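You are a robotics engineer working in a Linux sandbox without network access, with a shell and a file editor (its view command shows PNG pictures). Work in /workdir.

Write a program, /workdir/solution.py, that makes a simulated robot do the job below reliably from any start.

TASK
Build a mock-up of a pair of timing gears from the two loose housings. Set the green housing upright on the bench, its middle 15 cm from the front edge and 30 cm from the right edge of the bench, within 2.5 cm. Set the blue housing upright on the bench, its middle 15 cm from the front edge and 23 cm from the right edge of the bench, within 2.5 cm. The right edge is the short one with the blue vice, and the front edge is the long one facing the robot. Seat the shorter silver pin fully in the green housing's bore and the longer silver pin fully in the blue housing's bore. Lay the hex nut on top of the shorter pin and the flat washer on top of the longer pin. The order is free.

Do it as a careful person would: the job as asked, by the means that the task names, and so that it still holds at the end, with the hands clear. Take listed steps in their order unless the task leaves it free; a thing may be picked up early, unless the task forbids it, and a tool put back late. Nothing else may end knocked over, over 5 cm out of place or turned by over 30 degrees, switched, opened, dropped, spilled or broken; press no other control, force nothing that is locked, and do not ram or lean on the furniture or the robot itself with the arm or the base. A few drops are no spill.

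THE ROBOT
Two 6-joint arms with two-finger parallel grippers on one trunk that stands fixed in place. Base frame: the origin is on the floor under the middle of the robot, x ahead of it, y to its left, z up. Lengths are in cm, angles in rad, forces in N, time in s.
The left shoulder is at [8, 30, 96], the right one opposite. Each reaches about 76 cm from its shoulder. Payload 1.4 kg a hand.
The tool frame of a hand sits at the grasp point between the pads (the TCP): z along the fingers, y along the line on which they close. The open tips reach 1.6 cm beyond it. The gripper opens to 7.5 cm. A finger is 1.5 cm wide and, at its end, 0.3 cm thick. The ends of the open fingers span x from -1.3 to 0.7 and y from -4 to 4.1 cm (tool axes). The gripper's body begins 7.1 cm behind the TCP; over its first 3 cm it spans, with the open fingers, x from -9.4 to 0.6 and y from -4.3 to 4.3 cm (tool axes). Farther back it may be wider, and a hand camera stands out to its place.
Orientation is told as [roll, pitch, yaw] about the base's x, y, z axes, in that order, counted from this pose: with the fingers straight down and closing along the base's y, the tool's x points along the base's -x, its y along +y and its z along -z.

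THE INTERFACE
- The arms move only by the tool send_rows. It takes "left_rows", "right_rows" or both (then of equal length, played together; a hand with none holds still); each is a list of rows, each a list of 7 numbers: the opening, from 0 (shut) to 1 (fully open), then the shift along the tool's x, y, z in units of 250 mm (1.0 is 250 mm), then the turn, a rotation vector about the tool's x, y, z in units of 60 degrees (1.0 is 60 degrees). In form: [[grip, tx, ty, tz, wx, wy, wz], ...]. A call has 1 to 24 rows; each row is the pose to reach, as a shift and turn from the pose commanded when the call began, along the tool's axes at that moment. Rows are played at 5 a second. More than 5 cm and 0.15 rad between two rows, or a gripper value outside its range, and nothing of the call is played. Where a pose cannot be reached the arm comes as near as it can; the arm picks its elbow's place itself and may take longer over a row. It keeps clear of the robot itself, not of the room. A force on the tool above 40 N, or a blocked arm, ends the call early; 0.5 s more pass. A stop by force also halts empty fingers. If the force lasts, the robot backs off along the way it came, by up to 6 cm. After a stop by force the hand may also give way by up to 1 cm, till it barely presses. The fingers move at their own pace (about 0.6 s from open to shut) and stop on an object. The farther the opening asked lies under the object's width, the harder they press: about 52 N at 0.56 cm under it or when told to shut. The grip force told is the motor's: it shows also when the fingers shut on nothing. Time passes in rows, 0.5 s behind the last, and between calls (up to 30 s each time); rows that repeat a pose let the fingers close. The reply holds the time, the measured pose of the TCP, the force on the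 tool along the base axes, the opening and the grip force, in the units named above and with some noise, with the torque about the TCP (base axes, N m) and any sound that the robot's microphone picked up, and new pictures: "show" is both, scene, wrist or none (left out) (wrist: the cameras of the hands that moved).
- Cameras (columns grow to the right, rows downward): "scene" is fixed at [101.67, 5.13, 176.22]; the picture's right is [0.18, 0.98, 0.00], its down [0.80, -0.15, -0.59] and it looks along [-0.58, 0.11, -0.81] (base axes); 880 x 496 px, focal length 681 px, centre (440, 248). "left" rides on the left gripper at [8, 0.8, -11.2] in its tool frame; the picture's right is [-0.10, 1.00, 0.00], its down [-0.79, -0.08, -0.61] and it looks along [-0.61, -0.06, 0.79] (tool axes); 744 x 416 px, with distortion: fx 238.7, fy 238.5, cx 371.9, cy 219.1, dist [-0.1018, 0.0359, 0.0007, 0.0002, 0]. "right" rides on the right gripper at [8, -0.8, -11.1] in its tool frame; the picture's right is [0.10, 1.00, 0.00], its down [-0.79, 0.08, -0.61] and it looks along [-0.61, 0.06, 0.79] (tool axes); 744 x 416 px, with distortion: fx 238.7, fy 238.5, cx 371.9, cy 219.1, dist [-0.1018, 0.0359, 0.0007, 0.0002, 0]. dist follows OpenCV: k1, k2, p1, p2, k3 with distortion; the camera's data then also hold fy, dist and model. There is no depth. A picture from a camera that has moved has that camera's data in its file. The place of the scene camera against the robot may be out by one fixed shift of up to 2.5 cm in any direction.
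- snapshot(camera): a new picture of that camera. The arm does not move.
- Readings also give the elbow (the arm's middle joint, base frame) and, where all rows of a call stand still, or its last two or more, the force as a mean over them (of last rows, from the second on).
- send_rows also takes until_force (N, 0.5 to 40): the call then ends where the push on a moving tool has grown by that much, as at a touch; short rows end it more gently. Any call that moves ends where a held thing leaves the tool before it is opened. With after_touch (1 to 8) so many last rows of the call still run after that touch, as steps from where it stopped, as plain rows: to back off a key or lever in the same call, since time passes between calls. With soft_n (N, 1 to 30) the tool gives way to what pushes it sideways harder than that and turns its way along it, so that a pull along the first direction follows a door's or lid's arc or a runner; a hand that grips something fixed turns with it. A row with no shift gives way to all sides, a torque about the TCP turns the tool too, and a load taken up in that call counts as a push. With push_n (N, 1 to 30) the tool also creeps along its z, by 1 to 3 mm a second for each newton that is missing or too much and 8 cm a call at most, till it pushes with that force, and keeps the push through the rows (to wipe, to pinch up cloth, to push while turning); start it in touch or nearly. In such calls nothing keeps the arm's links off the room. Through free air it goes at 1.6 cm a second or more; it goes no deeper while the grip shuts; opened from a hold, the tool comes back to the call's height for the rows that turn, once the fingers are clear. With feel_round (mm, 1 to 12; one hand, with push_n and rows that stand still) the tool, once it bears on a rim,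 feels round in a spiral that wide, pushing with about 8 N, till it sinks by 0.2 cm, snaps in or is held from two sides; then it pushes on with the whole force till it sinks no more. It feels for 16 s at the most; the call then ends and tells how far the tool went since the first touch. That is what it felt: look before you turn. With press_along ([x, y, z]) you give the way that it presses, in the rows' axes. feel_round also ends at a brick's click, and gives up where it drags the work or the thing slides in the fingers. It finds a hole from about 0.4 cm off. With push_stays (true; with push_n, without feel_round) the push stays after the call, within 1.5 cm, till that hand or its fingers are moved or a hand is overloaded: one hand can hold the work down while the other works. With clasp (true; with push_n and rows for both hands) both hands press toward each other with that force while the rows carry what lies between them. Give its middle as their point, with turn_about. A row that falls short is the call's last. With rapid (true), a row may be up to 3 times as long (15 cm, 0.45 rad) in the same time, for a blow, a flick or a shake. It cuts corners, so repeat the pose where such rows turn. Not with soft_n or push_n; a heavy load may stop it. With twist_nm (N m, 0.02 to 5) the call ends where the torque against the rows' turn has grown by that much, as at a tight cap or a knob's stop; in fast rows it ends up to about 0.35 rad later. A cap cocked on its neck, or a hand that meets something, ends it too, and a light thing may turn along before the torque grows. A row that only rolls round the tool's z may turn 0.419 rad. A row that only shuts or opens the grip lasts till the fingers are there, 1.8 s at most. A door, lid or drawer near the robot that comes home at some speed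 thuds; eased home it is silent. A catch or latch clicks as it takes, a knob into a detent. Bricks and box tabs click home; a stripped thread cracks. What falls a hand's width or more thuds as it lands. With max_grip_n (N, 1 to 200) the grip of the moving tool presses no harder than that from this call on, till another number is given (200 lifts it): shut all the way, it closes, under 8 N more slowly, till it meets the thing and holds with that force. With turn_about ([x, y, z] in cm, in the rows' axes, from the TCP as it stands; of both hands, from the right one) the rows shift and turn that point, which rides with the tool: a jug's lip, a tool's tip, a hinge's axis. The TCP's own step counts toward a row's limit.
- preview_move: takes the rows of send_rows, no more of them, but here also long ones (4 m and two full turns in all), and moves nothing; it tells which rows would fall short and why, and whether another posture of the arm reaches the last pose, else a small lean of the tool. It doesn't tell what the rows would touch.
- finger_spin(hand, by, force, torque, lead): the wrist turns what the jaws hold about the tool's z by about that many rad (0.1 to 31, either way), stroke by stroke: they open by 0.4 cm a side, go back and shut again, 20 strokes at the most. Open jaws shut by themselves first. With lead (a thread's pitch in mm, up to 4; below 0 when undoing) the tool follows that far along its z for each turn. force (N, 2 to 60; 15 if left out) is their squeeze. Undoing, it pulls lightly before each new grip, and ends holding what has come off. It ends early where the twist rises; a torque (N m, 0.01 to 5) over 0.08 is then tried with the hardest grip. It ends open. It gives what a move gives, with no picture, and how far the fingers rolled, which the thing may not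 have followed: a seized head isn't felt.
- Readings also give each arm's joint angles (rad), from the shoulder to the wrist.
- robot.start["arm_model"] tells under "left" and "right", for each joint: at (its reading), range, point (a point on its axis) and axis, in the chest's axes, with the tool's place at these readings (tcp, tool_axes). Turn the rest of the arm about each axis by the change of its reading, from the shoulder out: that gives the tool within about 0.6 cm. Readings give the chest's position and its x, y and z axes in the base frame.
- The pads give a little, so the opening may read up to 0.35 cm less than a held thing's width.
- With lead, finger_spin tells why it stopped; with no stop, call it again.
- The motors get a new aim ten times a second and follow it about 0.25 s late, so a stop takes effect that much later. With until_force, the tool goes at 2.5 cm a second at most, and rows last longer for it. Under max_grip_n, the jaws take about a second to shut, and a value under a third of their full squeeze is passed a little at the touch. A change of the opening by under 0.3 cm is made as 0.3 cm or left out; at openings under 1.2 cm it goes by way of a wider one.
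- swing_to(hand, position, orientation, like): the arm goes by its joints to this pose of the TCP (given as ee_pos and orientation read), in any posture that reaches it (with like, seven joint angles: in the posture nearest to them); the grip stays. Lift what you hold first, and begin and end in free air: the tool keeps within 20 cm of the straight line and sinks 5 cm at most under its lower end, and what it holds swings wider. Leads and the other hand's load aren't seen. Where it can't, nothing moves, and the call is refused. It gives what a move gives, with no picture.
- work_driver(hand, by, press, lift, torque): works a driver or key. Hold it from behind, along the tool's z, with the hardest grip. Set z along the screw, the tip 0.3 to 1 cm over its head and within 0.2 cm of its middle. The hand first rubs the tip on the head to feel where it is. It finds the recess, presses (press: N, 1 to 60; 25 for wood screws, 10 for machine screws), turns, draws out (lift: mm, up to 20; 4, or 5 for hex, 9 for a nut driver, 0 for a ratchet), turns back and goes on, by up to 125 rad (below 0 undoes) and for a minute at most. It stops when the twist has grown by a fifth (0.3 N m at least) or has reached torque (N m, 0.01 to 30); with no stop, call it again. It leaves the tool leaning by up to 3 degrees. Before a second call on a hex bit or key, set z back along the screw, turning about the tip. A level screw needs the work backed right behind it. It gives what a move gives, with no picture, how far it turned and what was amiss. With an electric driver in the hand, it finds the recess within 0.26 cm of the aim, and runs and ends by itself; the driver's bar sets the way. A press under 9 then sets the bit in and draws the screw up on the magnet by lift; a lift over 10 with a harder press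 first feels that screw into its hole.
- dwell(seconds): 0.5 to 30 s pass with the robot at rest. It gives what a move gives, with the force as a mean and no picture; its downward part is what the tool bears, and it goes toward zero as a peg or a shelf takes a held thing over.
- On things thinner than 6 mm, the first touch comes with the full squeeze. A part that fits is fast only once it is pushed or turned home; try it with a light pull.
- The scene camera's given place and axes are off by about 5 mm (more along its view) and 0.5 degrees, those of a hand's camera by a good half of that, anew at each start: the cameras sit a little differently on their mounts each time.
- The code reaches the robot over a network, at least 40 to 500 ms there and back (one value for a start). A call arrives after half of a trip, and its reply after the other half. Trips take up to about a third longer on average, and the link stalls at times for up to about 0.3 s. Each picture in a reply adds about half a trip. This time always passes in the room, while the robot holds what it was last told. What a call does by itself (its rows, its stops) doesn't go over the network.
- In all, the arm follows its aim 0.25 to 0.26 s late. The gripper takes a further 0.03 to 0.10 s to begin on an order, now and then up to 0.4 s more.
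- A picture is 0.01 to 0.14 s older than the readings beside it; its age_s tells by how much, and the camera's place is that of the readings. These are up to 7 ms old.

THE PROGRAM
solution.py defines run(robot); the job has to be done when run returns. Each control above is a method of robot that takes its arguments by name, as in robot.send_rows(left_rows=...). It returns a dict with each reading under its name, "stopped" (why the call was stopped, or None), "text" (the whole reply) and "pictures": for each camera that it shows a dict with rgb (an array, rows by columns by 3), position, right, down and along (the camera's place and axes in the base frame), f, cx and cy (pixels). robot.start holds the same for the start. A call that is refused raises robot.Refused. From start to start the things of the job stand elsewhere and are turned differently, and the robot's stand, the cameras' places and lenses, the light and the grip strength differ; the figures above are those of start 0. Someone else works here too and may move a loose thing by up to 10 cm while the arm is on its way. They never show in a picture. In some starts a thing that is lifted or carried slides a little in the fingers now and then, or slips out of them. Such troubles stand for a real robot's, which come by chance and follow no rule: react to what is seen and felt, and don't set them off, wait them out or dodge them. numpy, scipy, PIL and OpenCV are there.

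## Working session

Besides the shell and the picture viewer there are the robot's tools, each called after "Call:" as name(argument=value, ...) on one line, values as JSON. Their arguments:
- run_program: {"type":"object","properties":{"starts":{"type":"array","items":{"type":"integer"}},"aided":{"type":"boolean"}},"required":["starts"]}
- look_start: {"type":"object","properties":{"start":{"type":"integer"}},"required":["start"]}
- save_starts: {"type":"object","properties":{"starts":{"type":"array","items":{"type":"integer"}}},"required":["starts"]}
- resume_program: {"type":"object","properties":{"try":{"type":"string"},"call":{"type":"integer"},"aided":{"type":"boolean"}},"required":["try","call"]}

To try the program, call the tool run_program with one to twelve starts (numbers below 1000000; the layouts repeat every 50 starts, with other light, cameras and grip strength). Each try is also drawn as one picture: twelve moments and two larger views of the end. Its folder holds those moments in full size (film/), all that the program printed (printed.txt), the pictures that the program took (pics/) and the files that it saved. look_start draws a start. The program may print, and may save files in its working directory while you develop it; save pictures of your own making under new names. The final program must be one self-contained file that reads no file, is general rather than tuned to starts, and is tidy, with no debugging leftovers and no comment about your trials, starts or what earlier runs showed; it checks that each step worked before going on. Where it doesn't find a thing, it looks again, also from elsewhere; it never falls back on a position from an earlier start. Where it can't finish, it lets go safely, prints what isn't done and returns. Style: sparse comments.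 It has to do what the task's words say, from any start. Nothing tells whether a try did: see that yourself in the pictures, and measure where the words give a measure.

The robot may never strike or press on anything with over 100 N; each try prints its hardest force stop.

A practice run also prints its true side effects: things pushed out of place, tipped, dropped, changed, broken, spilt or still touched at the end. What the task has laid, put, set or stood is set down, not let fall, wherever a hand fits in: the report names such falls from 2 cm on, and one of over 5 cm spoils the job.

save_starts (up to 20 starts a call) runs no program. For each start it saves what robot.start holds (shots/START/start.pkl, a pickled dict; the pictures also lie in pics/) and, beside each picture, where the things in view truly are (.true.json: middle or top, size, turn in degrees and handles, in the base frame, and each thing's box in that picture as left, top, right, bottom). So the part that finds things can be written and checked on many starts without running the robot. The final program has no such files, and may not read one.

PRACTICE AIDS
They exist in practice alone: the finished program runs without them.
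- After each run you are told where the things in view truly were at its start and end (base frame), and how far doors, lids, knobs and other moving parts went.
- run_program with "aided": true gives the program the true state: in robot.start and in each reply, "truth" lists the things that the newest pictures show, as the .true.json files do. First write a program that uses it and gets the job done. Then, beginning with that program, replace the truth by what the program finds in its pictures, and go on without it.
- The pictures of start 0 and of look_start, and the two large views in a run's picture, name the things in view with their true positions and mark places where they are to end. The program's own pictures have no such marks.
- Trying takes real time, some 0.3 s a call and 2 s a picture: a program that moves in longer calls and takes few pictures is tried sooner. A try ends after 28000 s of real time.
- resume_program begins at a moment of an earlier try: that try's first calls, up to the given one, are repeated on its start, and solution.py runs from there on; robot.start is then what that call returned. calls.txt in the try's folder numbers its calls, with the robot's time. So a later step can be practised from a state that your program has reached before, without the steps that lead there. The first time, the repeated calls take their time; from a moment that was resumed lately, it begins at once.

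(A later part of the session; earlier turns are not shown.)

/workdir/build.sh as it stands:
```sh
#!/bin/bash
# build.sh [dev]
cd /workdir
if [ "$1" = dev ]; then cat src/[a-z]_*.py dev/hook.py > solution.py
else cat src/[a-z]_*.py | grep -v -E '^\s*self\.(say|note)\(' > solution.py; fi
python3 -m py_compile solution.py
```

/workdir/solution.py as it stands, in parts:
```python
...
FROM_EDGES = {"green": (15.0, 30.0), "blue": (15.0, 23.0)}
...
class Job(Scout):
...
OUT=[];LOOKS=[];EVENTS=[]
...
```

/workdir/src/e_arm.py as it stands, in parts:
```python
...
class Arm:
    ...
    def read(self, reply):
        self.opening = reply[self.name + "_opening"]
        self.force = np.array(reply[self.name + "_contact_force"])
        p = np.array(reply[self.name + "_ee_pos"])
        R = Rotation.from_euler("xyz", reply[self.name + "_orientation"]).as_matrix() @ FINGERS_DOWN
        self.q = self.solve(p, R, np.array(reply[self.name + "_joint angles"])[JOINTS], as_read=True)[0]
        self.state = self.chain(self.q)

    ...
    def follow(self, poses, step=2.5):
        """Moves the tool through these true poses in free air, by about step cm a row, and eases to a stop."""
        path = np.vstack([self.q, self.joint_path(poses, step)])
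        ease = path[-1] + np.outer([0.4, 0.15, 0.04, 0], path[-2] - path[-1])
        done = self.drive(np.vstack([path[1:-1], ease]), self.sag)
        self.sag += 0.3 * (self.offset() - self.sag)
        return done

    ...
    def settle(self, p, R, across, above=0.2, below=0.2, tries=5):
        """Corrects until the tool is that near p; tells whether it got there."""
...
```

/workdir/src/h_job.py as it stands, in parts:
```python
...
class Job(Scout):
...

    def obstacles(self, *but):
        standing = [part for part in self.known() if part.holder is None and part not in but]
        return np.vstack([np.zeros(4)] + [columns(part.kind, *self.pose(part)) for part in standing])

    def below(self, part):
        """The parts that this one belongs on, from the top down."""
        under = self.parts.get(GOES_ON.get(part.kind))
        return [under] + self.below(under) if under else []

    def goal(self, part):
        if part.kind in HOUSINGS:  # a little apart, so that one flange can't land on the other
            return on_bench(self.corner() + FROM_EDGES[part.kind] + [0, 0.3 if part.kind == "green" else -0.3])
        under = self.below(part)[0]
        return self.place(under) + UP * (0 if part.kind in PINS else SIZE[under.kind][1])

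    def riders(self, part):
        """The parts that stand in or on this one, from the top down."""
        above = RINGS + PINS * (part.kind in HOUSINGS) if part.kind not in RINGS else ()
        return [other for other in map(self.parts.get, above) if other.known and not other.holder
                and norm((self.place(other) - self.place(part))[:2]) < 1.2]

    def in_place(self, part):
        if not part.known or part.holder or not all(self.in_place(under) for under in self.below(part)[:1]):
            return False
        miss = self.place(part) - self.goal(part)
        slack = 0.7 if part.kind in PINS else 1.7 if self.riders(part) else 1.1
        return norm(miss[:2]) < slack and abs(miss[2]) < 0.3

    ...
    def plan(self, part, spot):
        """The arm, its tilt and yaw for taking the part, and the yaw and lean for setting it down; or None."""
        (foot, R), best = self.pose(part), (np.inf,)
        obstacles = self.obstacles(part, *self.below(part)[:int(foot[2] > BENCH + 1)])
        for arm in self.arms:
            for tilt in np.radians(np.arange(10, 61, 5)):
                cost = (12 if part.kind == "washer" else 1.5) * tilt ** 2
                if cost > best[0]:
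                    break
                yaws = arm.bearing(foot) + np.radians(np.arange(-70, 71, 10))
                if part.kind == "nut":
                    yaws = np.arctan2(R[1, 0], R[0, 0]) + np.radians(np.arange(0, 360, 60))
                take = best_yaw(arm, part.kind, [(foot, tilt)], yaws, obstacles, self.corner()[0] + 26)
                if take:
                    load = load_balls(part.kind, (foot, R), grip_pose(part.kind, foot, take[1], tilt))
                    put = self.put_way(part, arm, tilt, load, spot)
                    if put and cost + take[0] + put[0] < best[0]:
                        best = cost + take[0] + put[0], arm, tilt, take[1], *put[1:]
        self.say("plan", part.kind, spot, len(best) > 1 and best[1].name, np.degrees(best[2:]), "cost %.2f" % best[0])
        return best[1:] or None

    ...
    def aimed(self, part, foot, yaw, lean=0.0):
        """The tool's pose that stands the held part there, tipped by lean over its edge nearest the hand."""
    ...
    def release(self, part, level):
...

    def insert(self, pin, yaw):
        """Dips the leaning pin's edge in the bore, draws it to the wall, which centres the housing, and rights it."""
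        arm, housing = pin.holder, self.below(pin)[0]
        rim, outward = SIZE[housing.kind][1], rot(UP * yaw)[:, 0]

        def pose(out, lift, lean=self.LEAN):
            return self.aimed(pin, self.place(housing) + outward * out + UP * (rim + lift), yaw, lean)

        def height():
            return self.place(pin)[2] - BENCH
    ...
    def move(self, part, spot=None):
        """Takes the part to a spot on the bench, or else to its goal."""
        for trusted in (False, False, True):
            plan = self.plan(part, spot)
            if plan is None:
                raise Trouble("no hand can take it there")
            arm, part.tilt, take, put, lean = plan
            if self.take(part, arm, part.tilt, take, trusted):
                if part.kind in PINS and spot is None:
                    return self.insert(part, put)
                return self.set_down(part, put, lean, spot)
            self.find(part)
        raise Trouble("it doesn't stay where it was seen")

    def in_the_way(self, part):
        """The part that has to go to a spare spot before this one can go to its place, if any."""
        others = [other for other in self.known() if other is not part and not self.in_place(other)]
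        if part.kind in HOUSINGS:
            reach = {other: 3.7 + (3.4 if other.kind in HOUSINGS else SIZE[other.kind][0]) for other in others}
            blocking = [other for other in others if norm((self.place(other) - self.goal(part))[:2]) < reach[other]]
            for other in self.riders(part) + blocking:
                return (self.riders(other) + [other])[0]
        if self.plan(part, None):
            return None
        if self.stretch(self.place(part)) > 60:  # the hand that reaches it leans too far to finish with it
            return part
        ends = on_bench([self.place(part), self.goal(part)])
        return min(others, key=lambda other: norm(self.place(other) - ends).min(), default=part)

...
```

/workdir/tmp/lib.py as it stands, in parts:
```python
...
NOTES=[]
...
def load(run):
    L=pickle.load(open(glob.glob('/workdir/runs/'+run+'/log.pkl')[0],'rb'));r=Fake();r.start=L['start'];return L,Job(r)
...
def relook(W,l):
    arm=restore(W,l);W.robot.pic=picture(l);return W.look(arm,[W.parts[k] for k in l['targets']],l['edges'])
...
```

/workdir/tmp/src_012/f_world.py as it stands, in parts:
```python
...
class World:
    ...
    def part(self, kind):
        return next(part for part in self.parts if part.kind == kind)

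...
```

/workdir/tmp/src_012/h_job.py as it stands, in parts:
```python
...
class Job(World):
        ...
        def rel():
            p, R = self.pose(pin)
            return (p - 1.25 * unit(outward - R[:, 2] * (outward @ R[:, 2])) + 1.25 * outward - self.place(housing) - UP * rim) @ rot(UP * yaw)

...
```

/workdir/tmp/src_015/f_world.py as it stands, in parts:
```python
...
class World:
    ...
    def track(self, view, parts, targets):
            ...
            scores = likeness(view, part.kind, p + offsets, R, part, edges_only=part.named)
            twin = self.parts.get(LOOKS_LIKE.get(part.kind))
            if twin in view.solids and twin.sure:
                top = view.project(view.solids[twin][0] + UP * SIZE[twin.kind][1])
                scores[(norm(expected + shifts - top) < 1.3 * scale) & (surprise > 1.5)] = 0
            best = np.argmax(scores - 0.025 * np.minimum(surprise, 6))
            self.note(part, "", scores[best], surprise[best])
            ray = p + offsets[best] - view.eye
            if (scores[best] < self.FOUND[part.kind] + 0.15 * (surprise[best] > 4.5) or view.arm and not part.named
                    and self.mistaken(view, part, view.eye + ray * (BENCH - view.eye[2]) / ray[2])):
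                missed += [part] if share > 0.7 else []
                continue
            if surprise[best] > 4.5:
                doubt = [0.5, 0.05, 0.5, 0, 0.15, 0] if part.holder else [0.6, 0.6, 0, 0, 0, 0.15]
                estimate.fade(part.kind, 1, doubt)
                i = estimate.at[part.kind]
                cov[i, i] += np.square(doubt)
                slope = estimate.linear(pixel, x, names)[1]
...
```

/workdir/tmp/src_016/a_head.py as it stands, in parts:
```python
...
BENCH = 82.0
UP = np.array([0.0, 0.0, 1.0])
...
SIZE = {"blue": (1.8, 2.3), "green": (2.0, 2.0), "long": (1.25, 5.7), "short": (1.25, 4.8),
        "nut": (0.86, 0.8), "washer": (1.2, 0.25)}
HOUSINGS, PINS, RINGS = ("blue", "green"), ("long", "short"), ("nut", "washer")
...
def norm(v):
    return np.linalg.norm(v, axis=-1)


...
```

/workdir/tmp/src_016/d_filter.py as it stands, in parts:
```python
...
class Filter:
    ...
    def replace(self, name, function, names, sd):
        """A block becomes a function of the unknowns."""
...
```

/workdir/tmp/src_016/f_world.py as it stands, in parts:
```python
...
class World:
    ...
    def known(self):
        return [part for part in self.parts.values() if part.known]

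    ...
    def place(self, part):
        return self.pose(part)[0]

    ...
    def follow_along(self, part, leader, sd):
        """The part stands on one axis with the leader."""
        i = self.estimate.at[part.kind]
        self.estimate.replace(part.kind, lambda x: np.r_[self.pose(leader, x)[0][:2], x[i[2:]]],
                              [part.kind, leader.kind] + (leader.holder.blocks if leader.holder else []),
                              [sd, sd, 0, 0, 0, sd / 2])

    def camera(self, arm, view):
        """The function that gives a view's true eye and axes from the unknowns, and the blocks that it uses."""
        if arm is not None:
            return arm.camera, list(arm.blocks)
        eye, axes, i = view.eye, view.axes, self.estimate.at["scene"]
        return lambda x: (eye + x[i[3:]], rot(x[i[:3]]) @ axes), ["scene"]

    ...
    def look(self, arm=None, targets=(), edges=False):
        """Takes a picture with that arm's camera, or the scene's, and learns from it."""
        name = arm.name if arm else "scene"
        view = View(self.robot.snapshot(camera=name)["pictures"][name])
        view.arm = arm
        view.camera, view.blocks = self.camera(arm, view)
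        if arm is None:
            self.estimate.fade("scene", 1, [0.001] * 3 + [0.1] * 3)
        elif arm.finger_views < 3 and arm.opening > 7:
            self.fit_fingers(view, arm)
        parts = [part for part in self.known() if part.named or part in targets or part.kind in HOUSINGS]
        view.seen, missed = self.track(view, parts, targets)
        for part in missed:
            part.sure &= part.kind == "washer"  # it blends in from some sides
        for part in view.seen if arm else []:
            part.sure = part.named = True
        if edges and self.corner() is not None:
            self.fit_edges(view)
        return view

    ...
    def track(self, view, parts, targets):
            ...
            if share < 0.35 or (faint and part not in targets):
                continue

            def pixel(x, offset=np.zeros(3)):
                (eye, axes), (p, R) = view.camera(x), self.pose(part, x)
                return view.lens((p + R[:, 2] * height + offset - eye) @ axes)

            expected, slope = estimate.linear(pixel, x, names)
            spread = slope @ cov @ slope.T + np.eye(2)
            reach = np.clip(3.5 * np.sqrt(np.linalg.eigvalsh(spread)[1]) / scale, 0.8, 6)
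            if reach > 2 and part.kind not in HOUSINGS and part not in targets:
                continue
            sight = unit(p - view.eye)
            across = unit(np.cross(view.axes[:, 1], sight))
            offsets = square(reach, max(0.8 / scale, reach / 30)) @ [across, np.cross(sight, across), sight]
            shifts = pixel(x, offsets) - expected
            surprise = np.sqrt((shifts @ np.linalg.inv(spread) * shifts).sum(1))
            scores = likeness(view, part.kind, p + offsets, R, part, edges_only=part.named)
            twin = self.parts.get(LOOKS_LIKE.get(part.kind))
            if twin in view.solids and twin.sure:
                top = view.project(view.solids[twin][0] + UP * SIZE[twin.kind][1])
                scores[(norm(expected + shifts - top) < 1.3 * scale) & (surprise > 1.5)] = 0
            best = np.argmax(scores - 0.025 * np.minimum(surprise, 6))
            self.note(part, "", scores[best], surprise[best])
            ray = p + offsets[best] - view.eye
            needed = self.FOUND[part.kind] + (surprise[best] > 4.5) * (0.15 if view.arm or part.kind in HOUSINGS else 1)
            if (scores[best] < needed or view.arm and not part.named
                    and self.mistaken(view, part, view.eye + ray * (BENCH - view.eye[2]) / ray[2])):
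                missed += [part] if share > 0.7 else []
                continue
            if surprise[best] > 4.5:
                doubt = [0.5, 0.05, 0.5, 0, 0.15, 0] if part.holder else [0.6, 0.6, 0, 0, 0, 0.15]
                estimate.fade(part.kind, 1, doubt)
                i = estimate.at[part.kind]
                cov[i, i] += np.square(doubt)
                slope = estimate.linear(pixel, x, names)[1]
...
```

```bash
cd /workdir && python3 - <<'E'
s=open('src/f_world.py').read()
s=s.replace('''    def camera(self, arm, view):
''','''    def seat(self, part):
        """The housing that this part stands in, if any."""
        for housing in map(self.parts.get, HOUSINGS if part.kind in PINS and not part.holder else ()):
            if housing.known and norm((self.place(housing) - self.place(part))[:2]) < 0.7:
                return housing
        return None

    def camera(self, arm, view):
''',1)
s=s.replace('''        parts = [part for part in self.known() if part.named or part in targets or part.kind in HOUSINGS]
''','''        for pin in filter(self.seat, self.known()):
            self.follow_along(pin, self.seat(pin), 0.07)
        parts = [part for part in self.known() if part.named or part in targets or part.kind in HOUSINGS]
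''')
s=s.replace('''            spread = slope @ cov @ slope.T + np.eye(2)
            reach =''','''            noise = (1 + (0.07 * scale) ** 2) * np.eye(2)
            spread = slope @ cov @ slope.T + noise
            reach =''')
s=s.replace('''                spread = slope @ cov @ slope.T + np.eye(2)
            gain''','''                spread = slope @ cov @ slope.T + noise
            gain''')
s=s.replace('''            best = np.argmax(scores - 0.025 * np.minimum(surprise, 6))
''','''            if self.seat(part) or not (view.arm or part.kind in HOUSINGS):
                scores[surprise > 4] = 0
            best = np.argmax(scores - 0.025 * np.minimum(surprise, 6))
''')
s=s.replace('''            needed = self.FOUND[part.kind] + (surprise[best] > 4.5) * (0.15 if view.arm or part.kind in HOUSINGS else 1)
            if (scores[best] < needed or view.arm and not part.named
''','''            if (scores[best] < self.FOUND[part.kind] + 0.15 * (surprise[best] > 4.5) or view.arm and not part.named
''')
open('src/f_world.py','w').write(s)

s=open('src/h_job.py').read()
s=s.replace('''        obstacles = self.obstacles(part, *self.below(part)[:int(foot[2] > BENCH + 1)])
''','''        obstacles = self.obstacles(part)
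''')
s=s.replace('''    def obstacles(self, *but):
        standing = [part for part in self.known() if part.holder is None and part not in but]
''','''    def obstacles(self, *but):
        but = [*but, *self.riders(but[0])] if but else []
        standing = [part for part in self.known() if part.holder is None and part not in but]
''')
s=s.replace('''        """The parts that stand in or on this one, from the top down."""
        above = RINGS + PINS * (part.kind in HOUSINGS) if part.kind not in RINGS else ()
        return [other for other in map(self.parts.get, above) if other.known and not other.holder
                and norm((self.place(other) - self.place(part))[:2]) < 1.2]
''','''        """The parts that stand in or over this housing."""
        return [other for other in map(self.parts.get, PINS + RINGS) if part.kind in HOUSINGS and other.known
                and not other.holder and norm((self.place(other) - self.place(part))[:2]) < 1.2]
''')
s=s.replace('''    def insert(self, pin, yaw):
''','''    def slide(self, housing, foot, yaw):
        """Shifts a housing along the bench, so that its pin comes with it."""
        arm, riders = housing.holder, self.riders(housing)
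        arm.follow([self.aimed(housing, spot + UP * 0.2, yaw) for spot in (self.place(housing), foot)], 0.3)
        arm.settle(*self.aimed(housing, foot, yaw), 0.5, 0.15, 1, 3)
        for rider in riders:
            self.follow_along(rider, housing, 0.2)
        self.release(housing, BENCH)

    def insert(self, pin, yaw):
''')
s=s.replace('''                if part.kind in PINS and spot is None:
                    return self.insert(part, put)
''','''                if self.riders(part):
                    return self.slide(part, self.goal(part) if spot is None else spot, put)
                if part.kind in PINS and spot is None:
                    return self.insert(part, put)
''')
s=s.replace('''        others = [other for other in self.known() if other is not part and not self.in_place(other)]
        if part.kind in HOUSINGS:
            reach = {other: 3.7 + (3.4 if other.kind in HOUSINGS else SIZE[other.kind][0]) for other in others}
            blocking = [other for other in others if norm((self.place(other) - self.goal(part))[:2]) < reach[other]]
            for other in self.riders(part) + blocking:
                return (self.riders(other) + [other])[0]
''','''        riding = [rider for housing in self.known() for rider in self.riders(housing)]
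        others = [other for other in self.known() if other not in [part] + riding and not self.in_place(other)]
        for other in others if part.kind in HOUSINGS else []:
            radius = 3.4 if other.kind in HOUSINGS else SIZE[other.kind][0]
            if norm((self.place(other) - self.goal(part))[:2]) < 3.7 + radius:
                return other
''')
open('src/h_job.py','w').write(s)
E
./build.sh dev; cat > tmp/rel.py <<'E'
# rel.py run a b : replays logged looks singly and prints the scores
exec(open('/workdir/tmp/lib.py').read())
L,W=load(sys.argv[1])
for i in range(int(sys.argv[2]),int(sys.argv[3])+1):
    l=L['looks'][i];NOTES.clear();v=relook(W,l);T=l['truth']
    e={k:(W.place(p)-T[k]['centre'])[:2] for k,p in W.parts.items() if p.known}
    print(i,l['arm'],' '.join(NOTES),'| sh-gr',e['short']-e['green'],'lo-bl',e['long']-e['blue'],'nu-sh',e['nut']-e['short'])
E
python3 tmp/rel.py 017_start15 38 66; python3 tmp/zoom.py 017_start15 short 43 44 55 56 57 61
```

```text
38 right bl 0.75/2.6 gr 0.76/1.2 lo 0.70/1.4 sh 0.64/0.2 | sh-gr [0.57 0.36] lo-bl [0.   0.06] nu-sh [-0.67 -0.14]
39 right bl 0.73/0.4 gr 0.85/0.4 lo 0.79/1.5 sh 0.64/0.1 | sh-gr [-0.01 -0.02] lo-bl [ 0.   -0.04] nu-sh [-0.08  0.27]
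40 None bl 0.75/0.4 gr 0.78/0.2 lo 0.75/0.6 sh 0.73/0.6 nu 0.55/0.5 wa 0.53/0.2 edges [0.03 0.  ] [11  2] | sh-gr [ 0.   -0.03] lo-bl [0.03 0.02] nu-sh [-0.1   0.25]
41 right nu 0.86/1.3 | sh-gr [-0.  0.] lo-bl [-0.  0.] nu-sh [-0.1   0.21]
42 right nu 0.87/0.6 | sh-gr [0. 0.] lo-bl [0. 0.] nu-sh [-0.1   0.21]
43 right bl 0.75/0.9 gr 0.81/1.2 lo 0.88/1.8 sh 0.57/1.4 nu 0.66/0.6 | sh-gr [-0.04 -0.03] lo-bl [0.07 0.03] nu-sh [ 0.1  -0.01]
44 right bl 0.76/2.2 gr 0.83/0.8 lo 0.91/3.2 nu 0.65/0.2 | sh-gr [-0. -0.] lo-bl [0.06 0.03] nu-sh [0.   0.05]
45 right bl 0.72/0.1 gr 0.83/0.1 lo 0.86/1.2 sh 0.57/3.5 nu 0.70/0.6 | sh-gr [0.7  0.35] lo-bl [0.   0.07] nu-sh [-0.69 -0.25]
46 None bl 0.75/0.4 gr 0.76/0.2 lo 0.75/0.6 sh 0.58/2.8 nu 0.56/0.0 wa 0.57/0.2 edges [0.03 0.  ] [11  2] | sh-gr [0.66 0.32] lo-bl [0.02 0.04] nu-sh [-0.65 -0.24]
47 right bl 0.72/0.3 gr 0.87/0.5 lo 0.87/1.0 sh 0.62/7.4 nu 0.71/0.0 | sh-gr [-0.08 -0.06] lo-bl [0.02 0.09] nu-sh [0.1  0.13]
48 right bl 0.78/1.4 gr 0.84/0.4 lo 0.88/1.0 sh 0.66/1.0 nu 0.76/0.5 | sh-gr [-0.08  0.02] lo-bl [0.07 0.07] nu-sh [0.12 0.06]
49 right gr 0.85/0.4 sh 0.77/1.2 nu 0.62/0.6 | sh-gr [-0.02 -0.02] lo-bl [0. 0.] nu-sh [-0.    0.13]
50 right gr 0.89/0.7 sh 0.64/0.8 nu 0.68/0.0 | sh-gr [ 0.03 -0.03] lo-bl [0. 0.] nu-sh [-0.07  0.11]
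51 right bl 0.31/2.1 gr 0.79/0.2 sh 0.68/1.3 nu 0.77/0.3 | sh-gr [-0.03 -0.01] lo-bl [0. 0.] nu-sh [-0.07  0.13]
52 None bl 0.77/1.0 gr 0.81/0.8 lo 0.74/0.6 sh 0.77/1.4 nu 0.62/0.8 wa 0.53/0.2 edges [ 0.04 -0.  ] [11  2] | sh-gr [-0.03 -0.05] lo-bl [0.05 0.07] nu-sh [-0.09  0.12]
53 right gr 0.88/0.0 sh 0.81/1.4 nu 0.73/0.4 | sh-gr [-0.05 -0.04] lo-bl [-0.  0.] nu-sh [-0.06  0.12]
54 right gr 0.78/0.4 sh 0.72/1.0 nu 0.79/1.0 | sh-gr [-0.01 -0.01] lo-bl [0. 0.] nu-sh [-0.09  0.08]
55 right bl 0.83/0.3 gr 0.79/0.0 lo 0.86/1.2 sh 0.60/3.1 nu 0.63/0.2 | sh-gr [-0.18 -0.1 ] lo-bl [0.1  0.06] nu-sh [0.33 0.15]
56 right bl 0.79/1.7 gr 0.86/0.4 lo 0.89/2.6 nu 0.67/0.9 | sh-gr [0. 0.] lo-bl [0.11 0.03] nu-sh [0.13 0.04]
57 right bl 0.82/0.4 gr 0.81/0.5 lo 0.82/1.4 sh 0.58/1.6 nu 0.75/1.2 | sh-gr [-0.02 -0.  ] lo-bl [0.02 0.08] nu-sh [-0.09 -0.09]
58 None bl 0.73/1.0 gr 0.80/0.6 lo 0.74/0.6 sh 0.52/1.2 nu 0.61/1.5 wa 0.56/0.2 edges [0.04 0.  ] [11  2] | sh-gr [ 0.   -0.01] lo-bl [0.05 0.07] nu-sh [-0.04 -0.02]
59 right wa 0.65/0.2 | sh-gr [-0. -0.] lo-bl [-0. -0.] nu-sh [-0.03 -0.02]
60 right wa 0.84/0.6 | sh-gr [0. 0.] lo-bl [0. 0.] nu-sh [-0.03 -0.02]
61 right bl 0.80/0.4 gr 0.85/0.9 lo 0.69/1.3 sh 0.53/2.1 nu 0.82/0.9 wa 0.52/0.3 | sh-gr [0.02 0.01] lo-bl [-0.01  0.05] nu-sh [-0.07 -0.02]
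62 right bl 0.81/0.1 gr 0.89/0.5 lo 0.73/0.7 sh 0.49/0.4 nu 0.78/1.1 wa 0.50/2.0 | sh-gr [-0.12 -0.08] lo-bl [-0.01  0.05] nu-sh [0.07 0.08]
63 right bl 0.83/0.3 gr 0.87/0.4 sh 0.47/1.0 nu 0.79/0.6 wa 0.82/1.6 | sh-gr [0.03 0.05] lo-bl [-0.    0.04] nu-sh [-0.09 -0.05]
64 None bl 0.78/1.0 gr 0.80/0.6 sh 0.53/1.1 nu 0.62/1.5 edges [0.04 0.  ] [11  2] | sh-gr [0.01 0.01] lo-bl [-0. -0.] nu-sh [-0.06 -0.01]
65 None bl 0.78/1.0 gr 0.80/0.6 sh 0.51/0.8 nu 0.60/1.5 edges [0.04 0.  ] [11  2] | sh-gr [0.03 0.01] lo-bl [-0. -0.] nu-sh [-0.09 -0.02]
66 right bl 0.76/0.4 gr 0.87/0.9 lo 0.60/1.0 wa 0.79/0.3 edges [-0.1  -0.05] [3 2] | sh-gr [-0.  0.] lo-bl [0.01 0.05] nu-sh [-0.06 -0.01]
43 bl 0.75/0.9 gr 0.81/1.2 lo 0.88/1.8 sh 0.57/1.4 nu 0.66/0.6 | est [50.9  -6.07 82.  ] true [51.8, -5.8, 84.4]
44 bl 0.76/2.2 gr 0.83/0.8 lo 0.91/3.2 nu 0.65/0.2 | est [50.93 -6.06 82.  ] true [51.8, -5.8, 84.4]
55 bl 0.83/0.3 gr 0.79/0.0 lo 0.86/1.2 sh 0.60/3.1 nu 0.63/0.2 | est [50.72 -6.25 82.  ] true [51.6, -6.0, 84.4]
56 bl 0.79/1.7 gr 0.86/0.4 lo 0.89/2.6 nu 0.67/0.9 | est [50.91 -6.15 82.  ] true [51.6, -6.0, 84.4]
57 bl 0.82/0.4 gr 0.81/0.5 lo 0.82/1.4 sh 0.58/1.6 nu 0.75/1.2 | est [50.87 -6.18 82.  ] true [51.6, -6.0, 84.4]
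61 bl 0.80/0.4 gr 0.85/0.9 lo 0.69/1.3 sh 0.53/2.1 nu 0.82/0.9 wa 0.52/0.3 | est [50.9  -6.18 82.  ] true [51.6, -6.0, 84.4]
```

View /workdir/tmp/a.png

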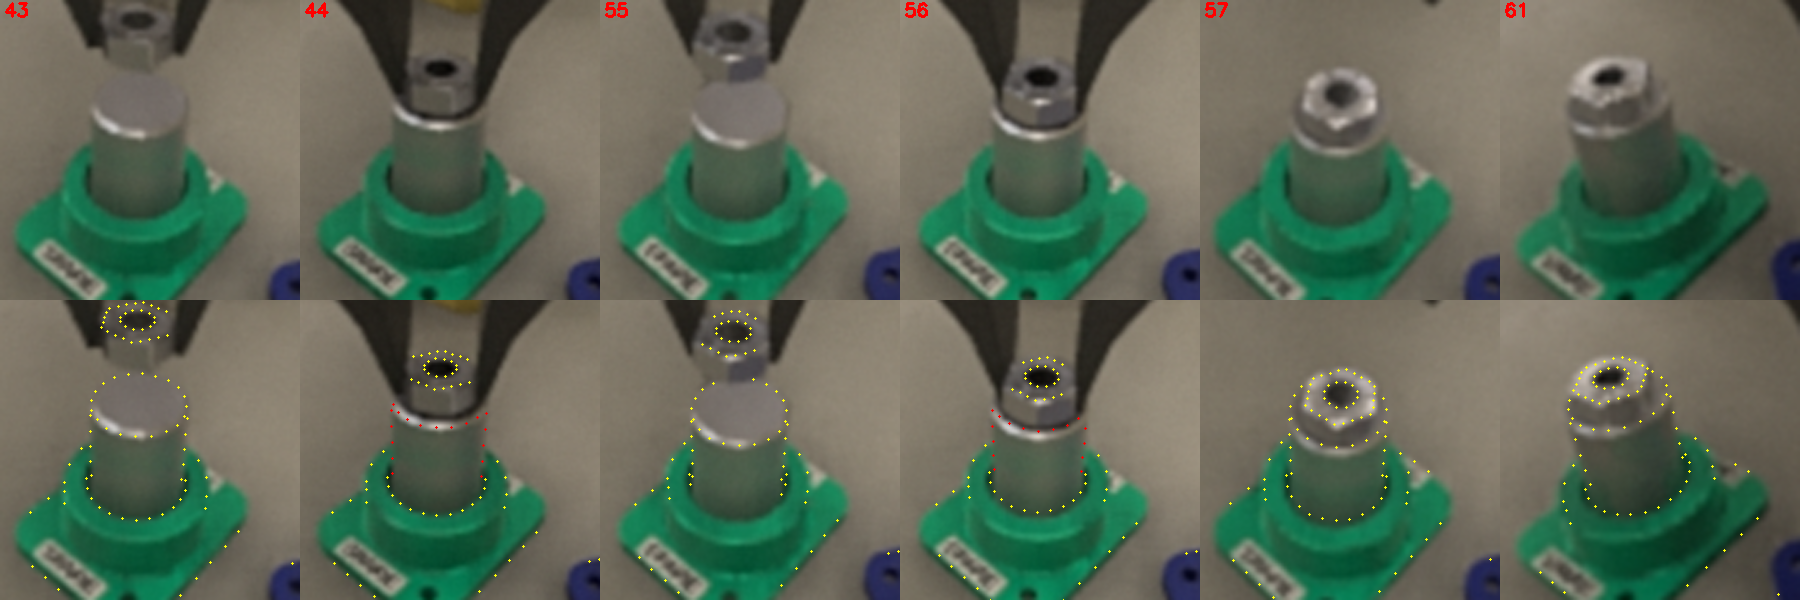

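```bash
cd /workdir && ./build.sh dev && cat >> solution.py <<'E'
_work=Job.work
def work2(s):
    _work(s)
    OUT.append('=========== second goal')
    FROM_EDGES['green']=(12.0,33.0);FROM_EDGES['blue']=(11.0,21.0)
    _work(s)
Job.work=work2
E
```

```text
(no output)
```

Call:
run_program(starts=[3,0], aided=true)

```text
start 3: the program ran to its end; ended at 413 s after 240 calls; force stops 0; side effects: none; picture: runs/018_start3/film.png
truly, at the start (base frame, cm): spare bearing housing middle [42.3, 10.4, 83.0], turned -112.0 degrees; right bench top top [46.0, 29.0, 82.0], turned -90.0 degrees; chipped bearing housing middle [39.7, -16.7, 83.1], turned -94.0 degrees; short aluminium pin middle [45.2, 23.5, 84.4], turned 42.0 degrees; bore top [42.3, 10.4, 82.0], turned -92.0 degrees; aluminium pin middle [53.4, -23.0, 84.8], turned 9.0 degrees; bore top [39.7, -16.7, 82.0], turned -106.0 degrees; nut middle [41.2, -5.4, 82.4], turned 21.0 degrees; washer middle [33.1, -13.4, 82.1], turned -95.0 degrees; pad of batch cards middle [65.0, 45.0, 82.4], turned -93.0 degrees
truly, at the end (base frame, cm): spare bearing housing middle [44.4, 2.1, 83.0], turned -127.0 degrees; right bench top top [46.0, 29.0, 82.0], turned -90.0 degrees; chipped bearing housing middle [43.3, -10.2, 83.1], turned -84.0 degrees; short aluminium pin middle [44.4, 2.1, 84.4], turned 16.0 degrees; bore top [44.4, 2.1, 82.0], turned -107.0 degrees; aluminium pin middle [43.4, -10.2, 84.8], turned 38.0 degrees; bore top [43.3, -10.2, 82.0], turned -96.0 degrees; nut middle [44.7, 2.0, 87.2], turned 24.0 degrees; washer middle [43.6, -10.1, 87.8], turned -111.0 degrees; parts scale tare button middle [61.4, 20.5, 83.9], slid to -0.0 (shut 0.0, open 0.2); pad of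 batch cards middle [65.0, 45.0, 82.4], turned -93.0 degrees; vice jaw middle [70.0, -28.7, 88.4], slid to 0.0 (shut 0.0, open 8.0)
truly, parts that move: vice jaw slides from 0 (shut) to 80 (open) mm: 0 at the start, 0 to 0 on the way, 0 at the end; parts scale tare button slides from 0 (shut) to 2 (open) mm: -0 at the start, -0 to -0 on the way, -0 at the end; vice screw bar turns from 0 (shut) to 200 (open) degrees: 0 at the start, 0 to 0 on the way, 0 at the end; spray bottle trigger turns from 0 (shut) to 20 (open) degrees: -0 at the start, -0 to -0 on the way, -0 at the end
blue 0.4 green 0.4 short 0.0 z2.4 long 0.1 z2.8 nut 0.3 z5.2 washer 0.2 z5.8
looks 74 cpu 21 []

start 0: the program ran to its end; ended at 419 s after 241 calls; force stops 0; side effects: none; picture: runs/018_start0/film.png
truly, at the start (base frame, cm): spare bearing housing middle [44.5, 16.9, 83.0], turned -152.0 degrees; right bench top top [46.0, 29.0, 82.0], turned -90.0 degrees; chipped bearing housing middle [42.0, -21.0, 83.1], turned -90.0 degrees; short aluminium pin middle [55.3, 11.0, 84.4], turned -156.0 degrees; bore top [44.5, 16.9, 82.0], turned -132.0 degrees; aluminium pin middle [44.2, -27.0, 84.8], turned 174.0 degrees; bore top [42.0, -21.0, 82.0], turned -102.0 degrees; nut middle [37.9, -6.0, 82.4], turned -122.0 degrees; washer middle [40.3, -2.4, 82.1], turned 95.0 degrees; parts scale tare button middle [61.4, 20.5, 83.9], slid to -0.0 (shut 0.0, open 0.2); pad of batch cards middle [65.0, 45.0, 82.4], turned -93.0 degrees; parts scale middle [70.0, 26.0, 82.9], turned -90.0 degrees; sponge middle [64.0, 8.0, 83.6]
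truly, at the end (base frame, cm): spare bearing housing middle [44.4, 2.0, 83.0], turned -165.0 degrees; right bench top top [46.0, 29.0, 82.0], turned -90.0 degrees; chipped bearing housing middle [43.4, -10.2, 83.1], turned -87.0 degrees; short aluminium pin middle [44.4, 2.0, 84.4], turned 178.0 degrees; bore top [44.4, 2.0, 82.0], turned -145.0 degrees; aluminium pin middle [43.5, -10.2, 84.8], turned -162.0 degrees; bore top [43.4, -10.2, 82.0], turned -99.0 degrees; nut middle [44.5, 2.0, 87.2], turned -97.0 degrees; washer middle [43.4, -10.2, 87.8], turned 100.0 degrees; parts scale tare button middle [61.4, 20.5, 83.9], slid to -0.0 (shut 0.0, open 0.2); pad of batch cards middle [65.0, 45.0, 82.4], turned -93.0 degrees; vice jaw middle [70.0, -28.7, 88.4], slid to 0.0 (shut 0.0, open 8.0); vice screw bar middle [70.0, -37.5, 86.6], turned to 0.0 degrees (shut 0.0, open 200.0)
truly, parts that move: parts scale tare button slides from 0 (shut) to 2 (open) mm: -0 at the start, -0 to -0 on the way, -0 at the end; vice jaw slides from 0 (shut) to 80 (open) mm: 0 at the start, 0 to 0 on the way, 0 at the end; vice screw bar turns from 0 (shut) to 200 (open) degrees: 0 at the start, 0 to 0 on the way, 0 at the end; spray bottle trigger turns from 0 (shut) to 20 (open) degrees: -0 at the start, -0 to -0 on the way, -0 at the end
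blue 0.4 green 0.4 short 0.0 z2.4 long 0.1 z2.8 nut 0.1 z5.2 washer 0.1 z5.8
looks 74 cpu 22 []
```

```bash
cd /workdir && ./build.sh dev
```

```text
(no output)
```

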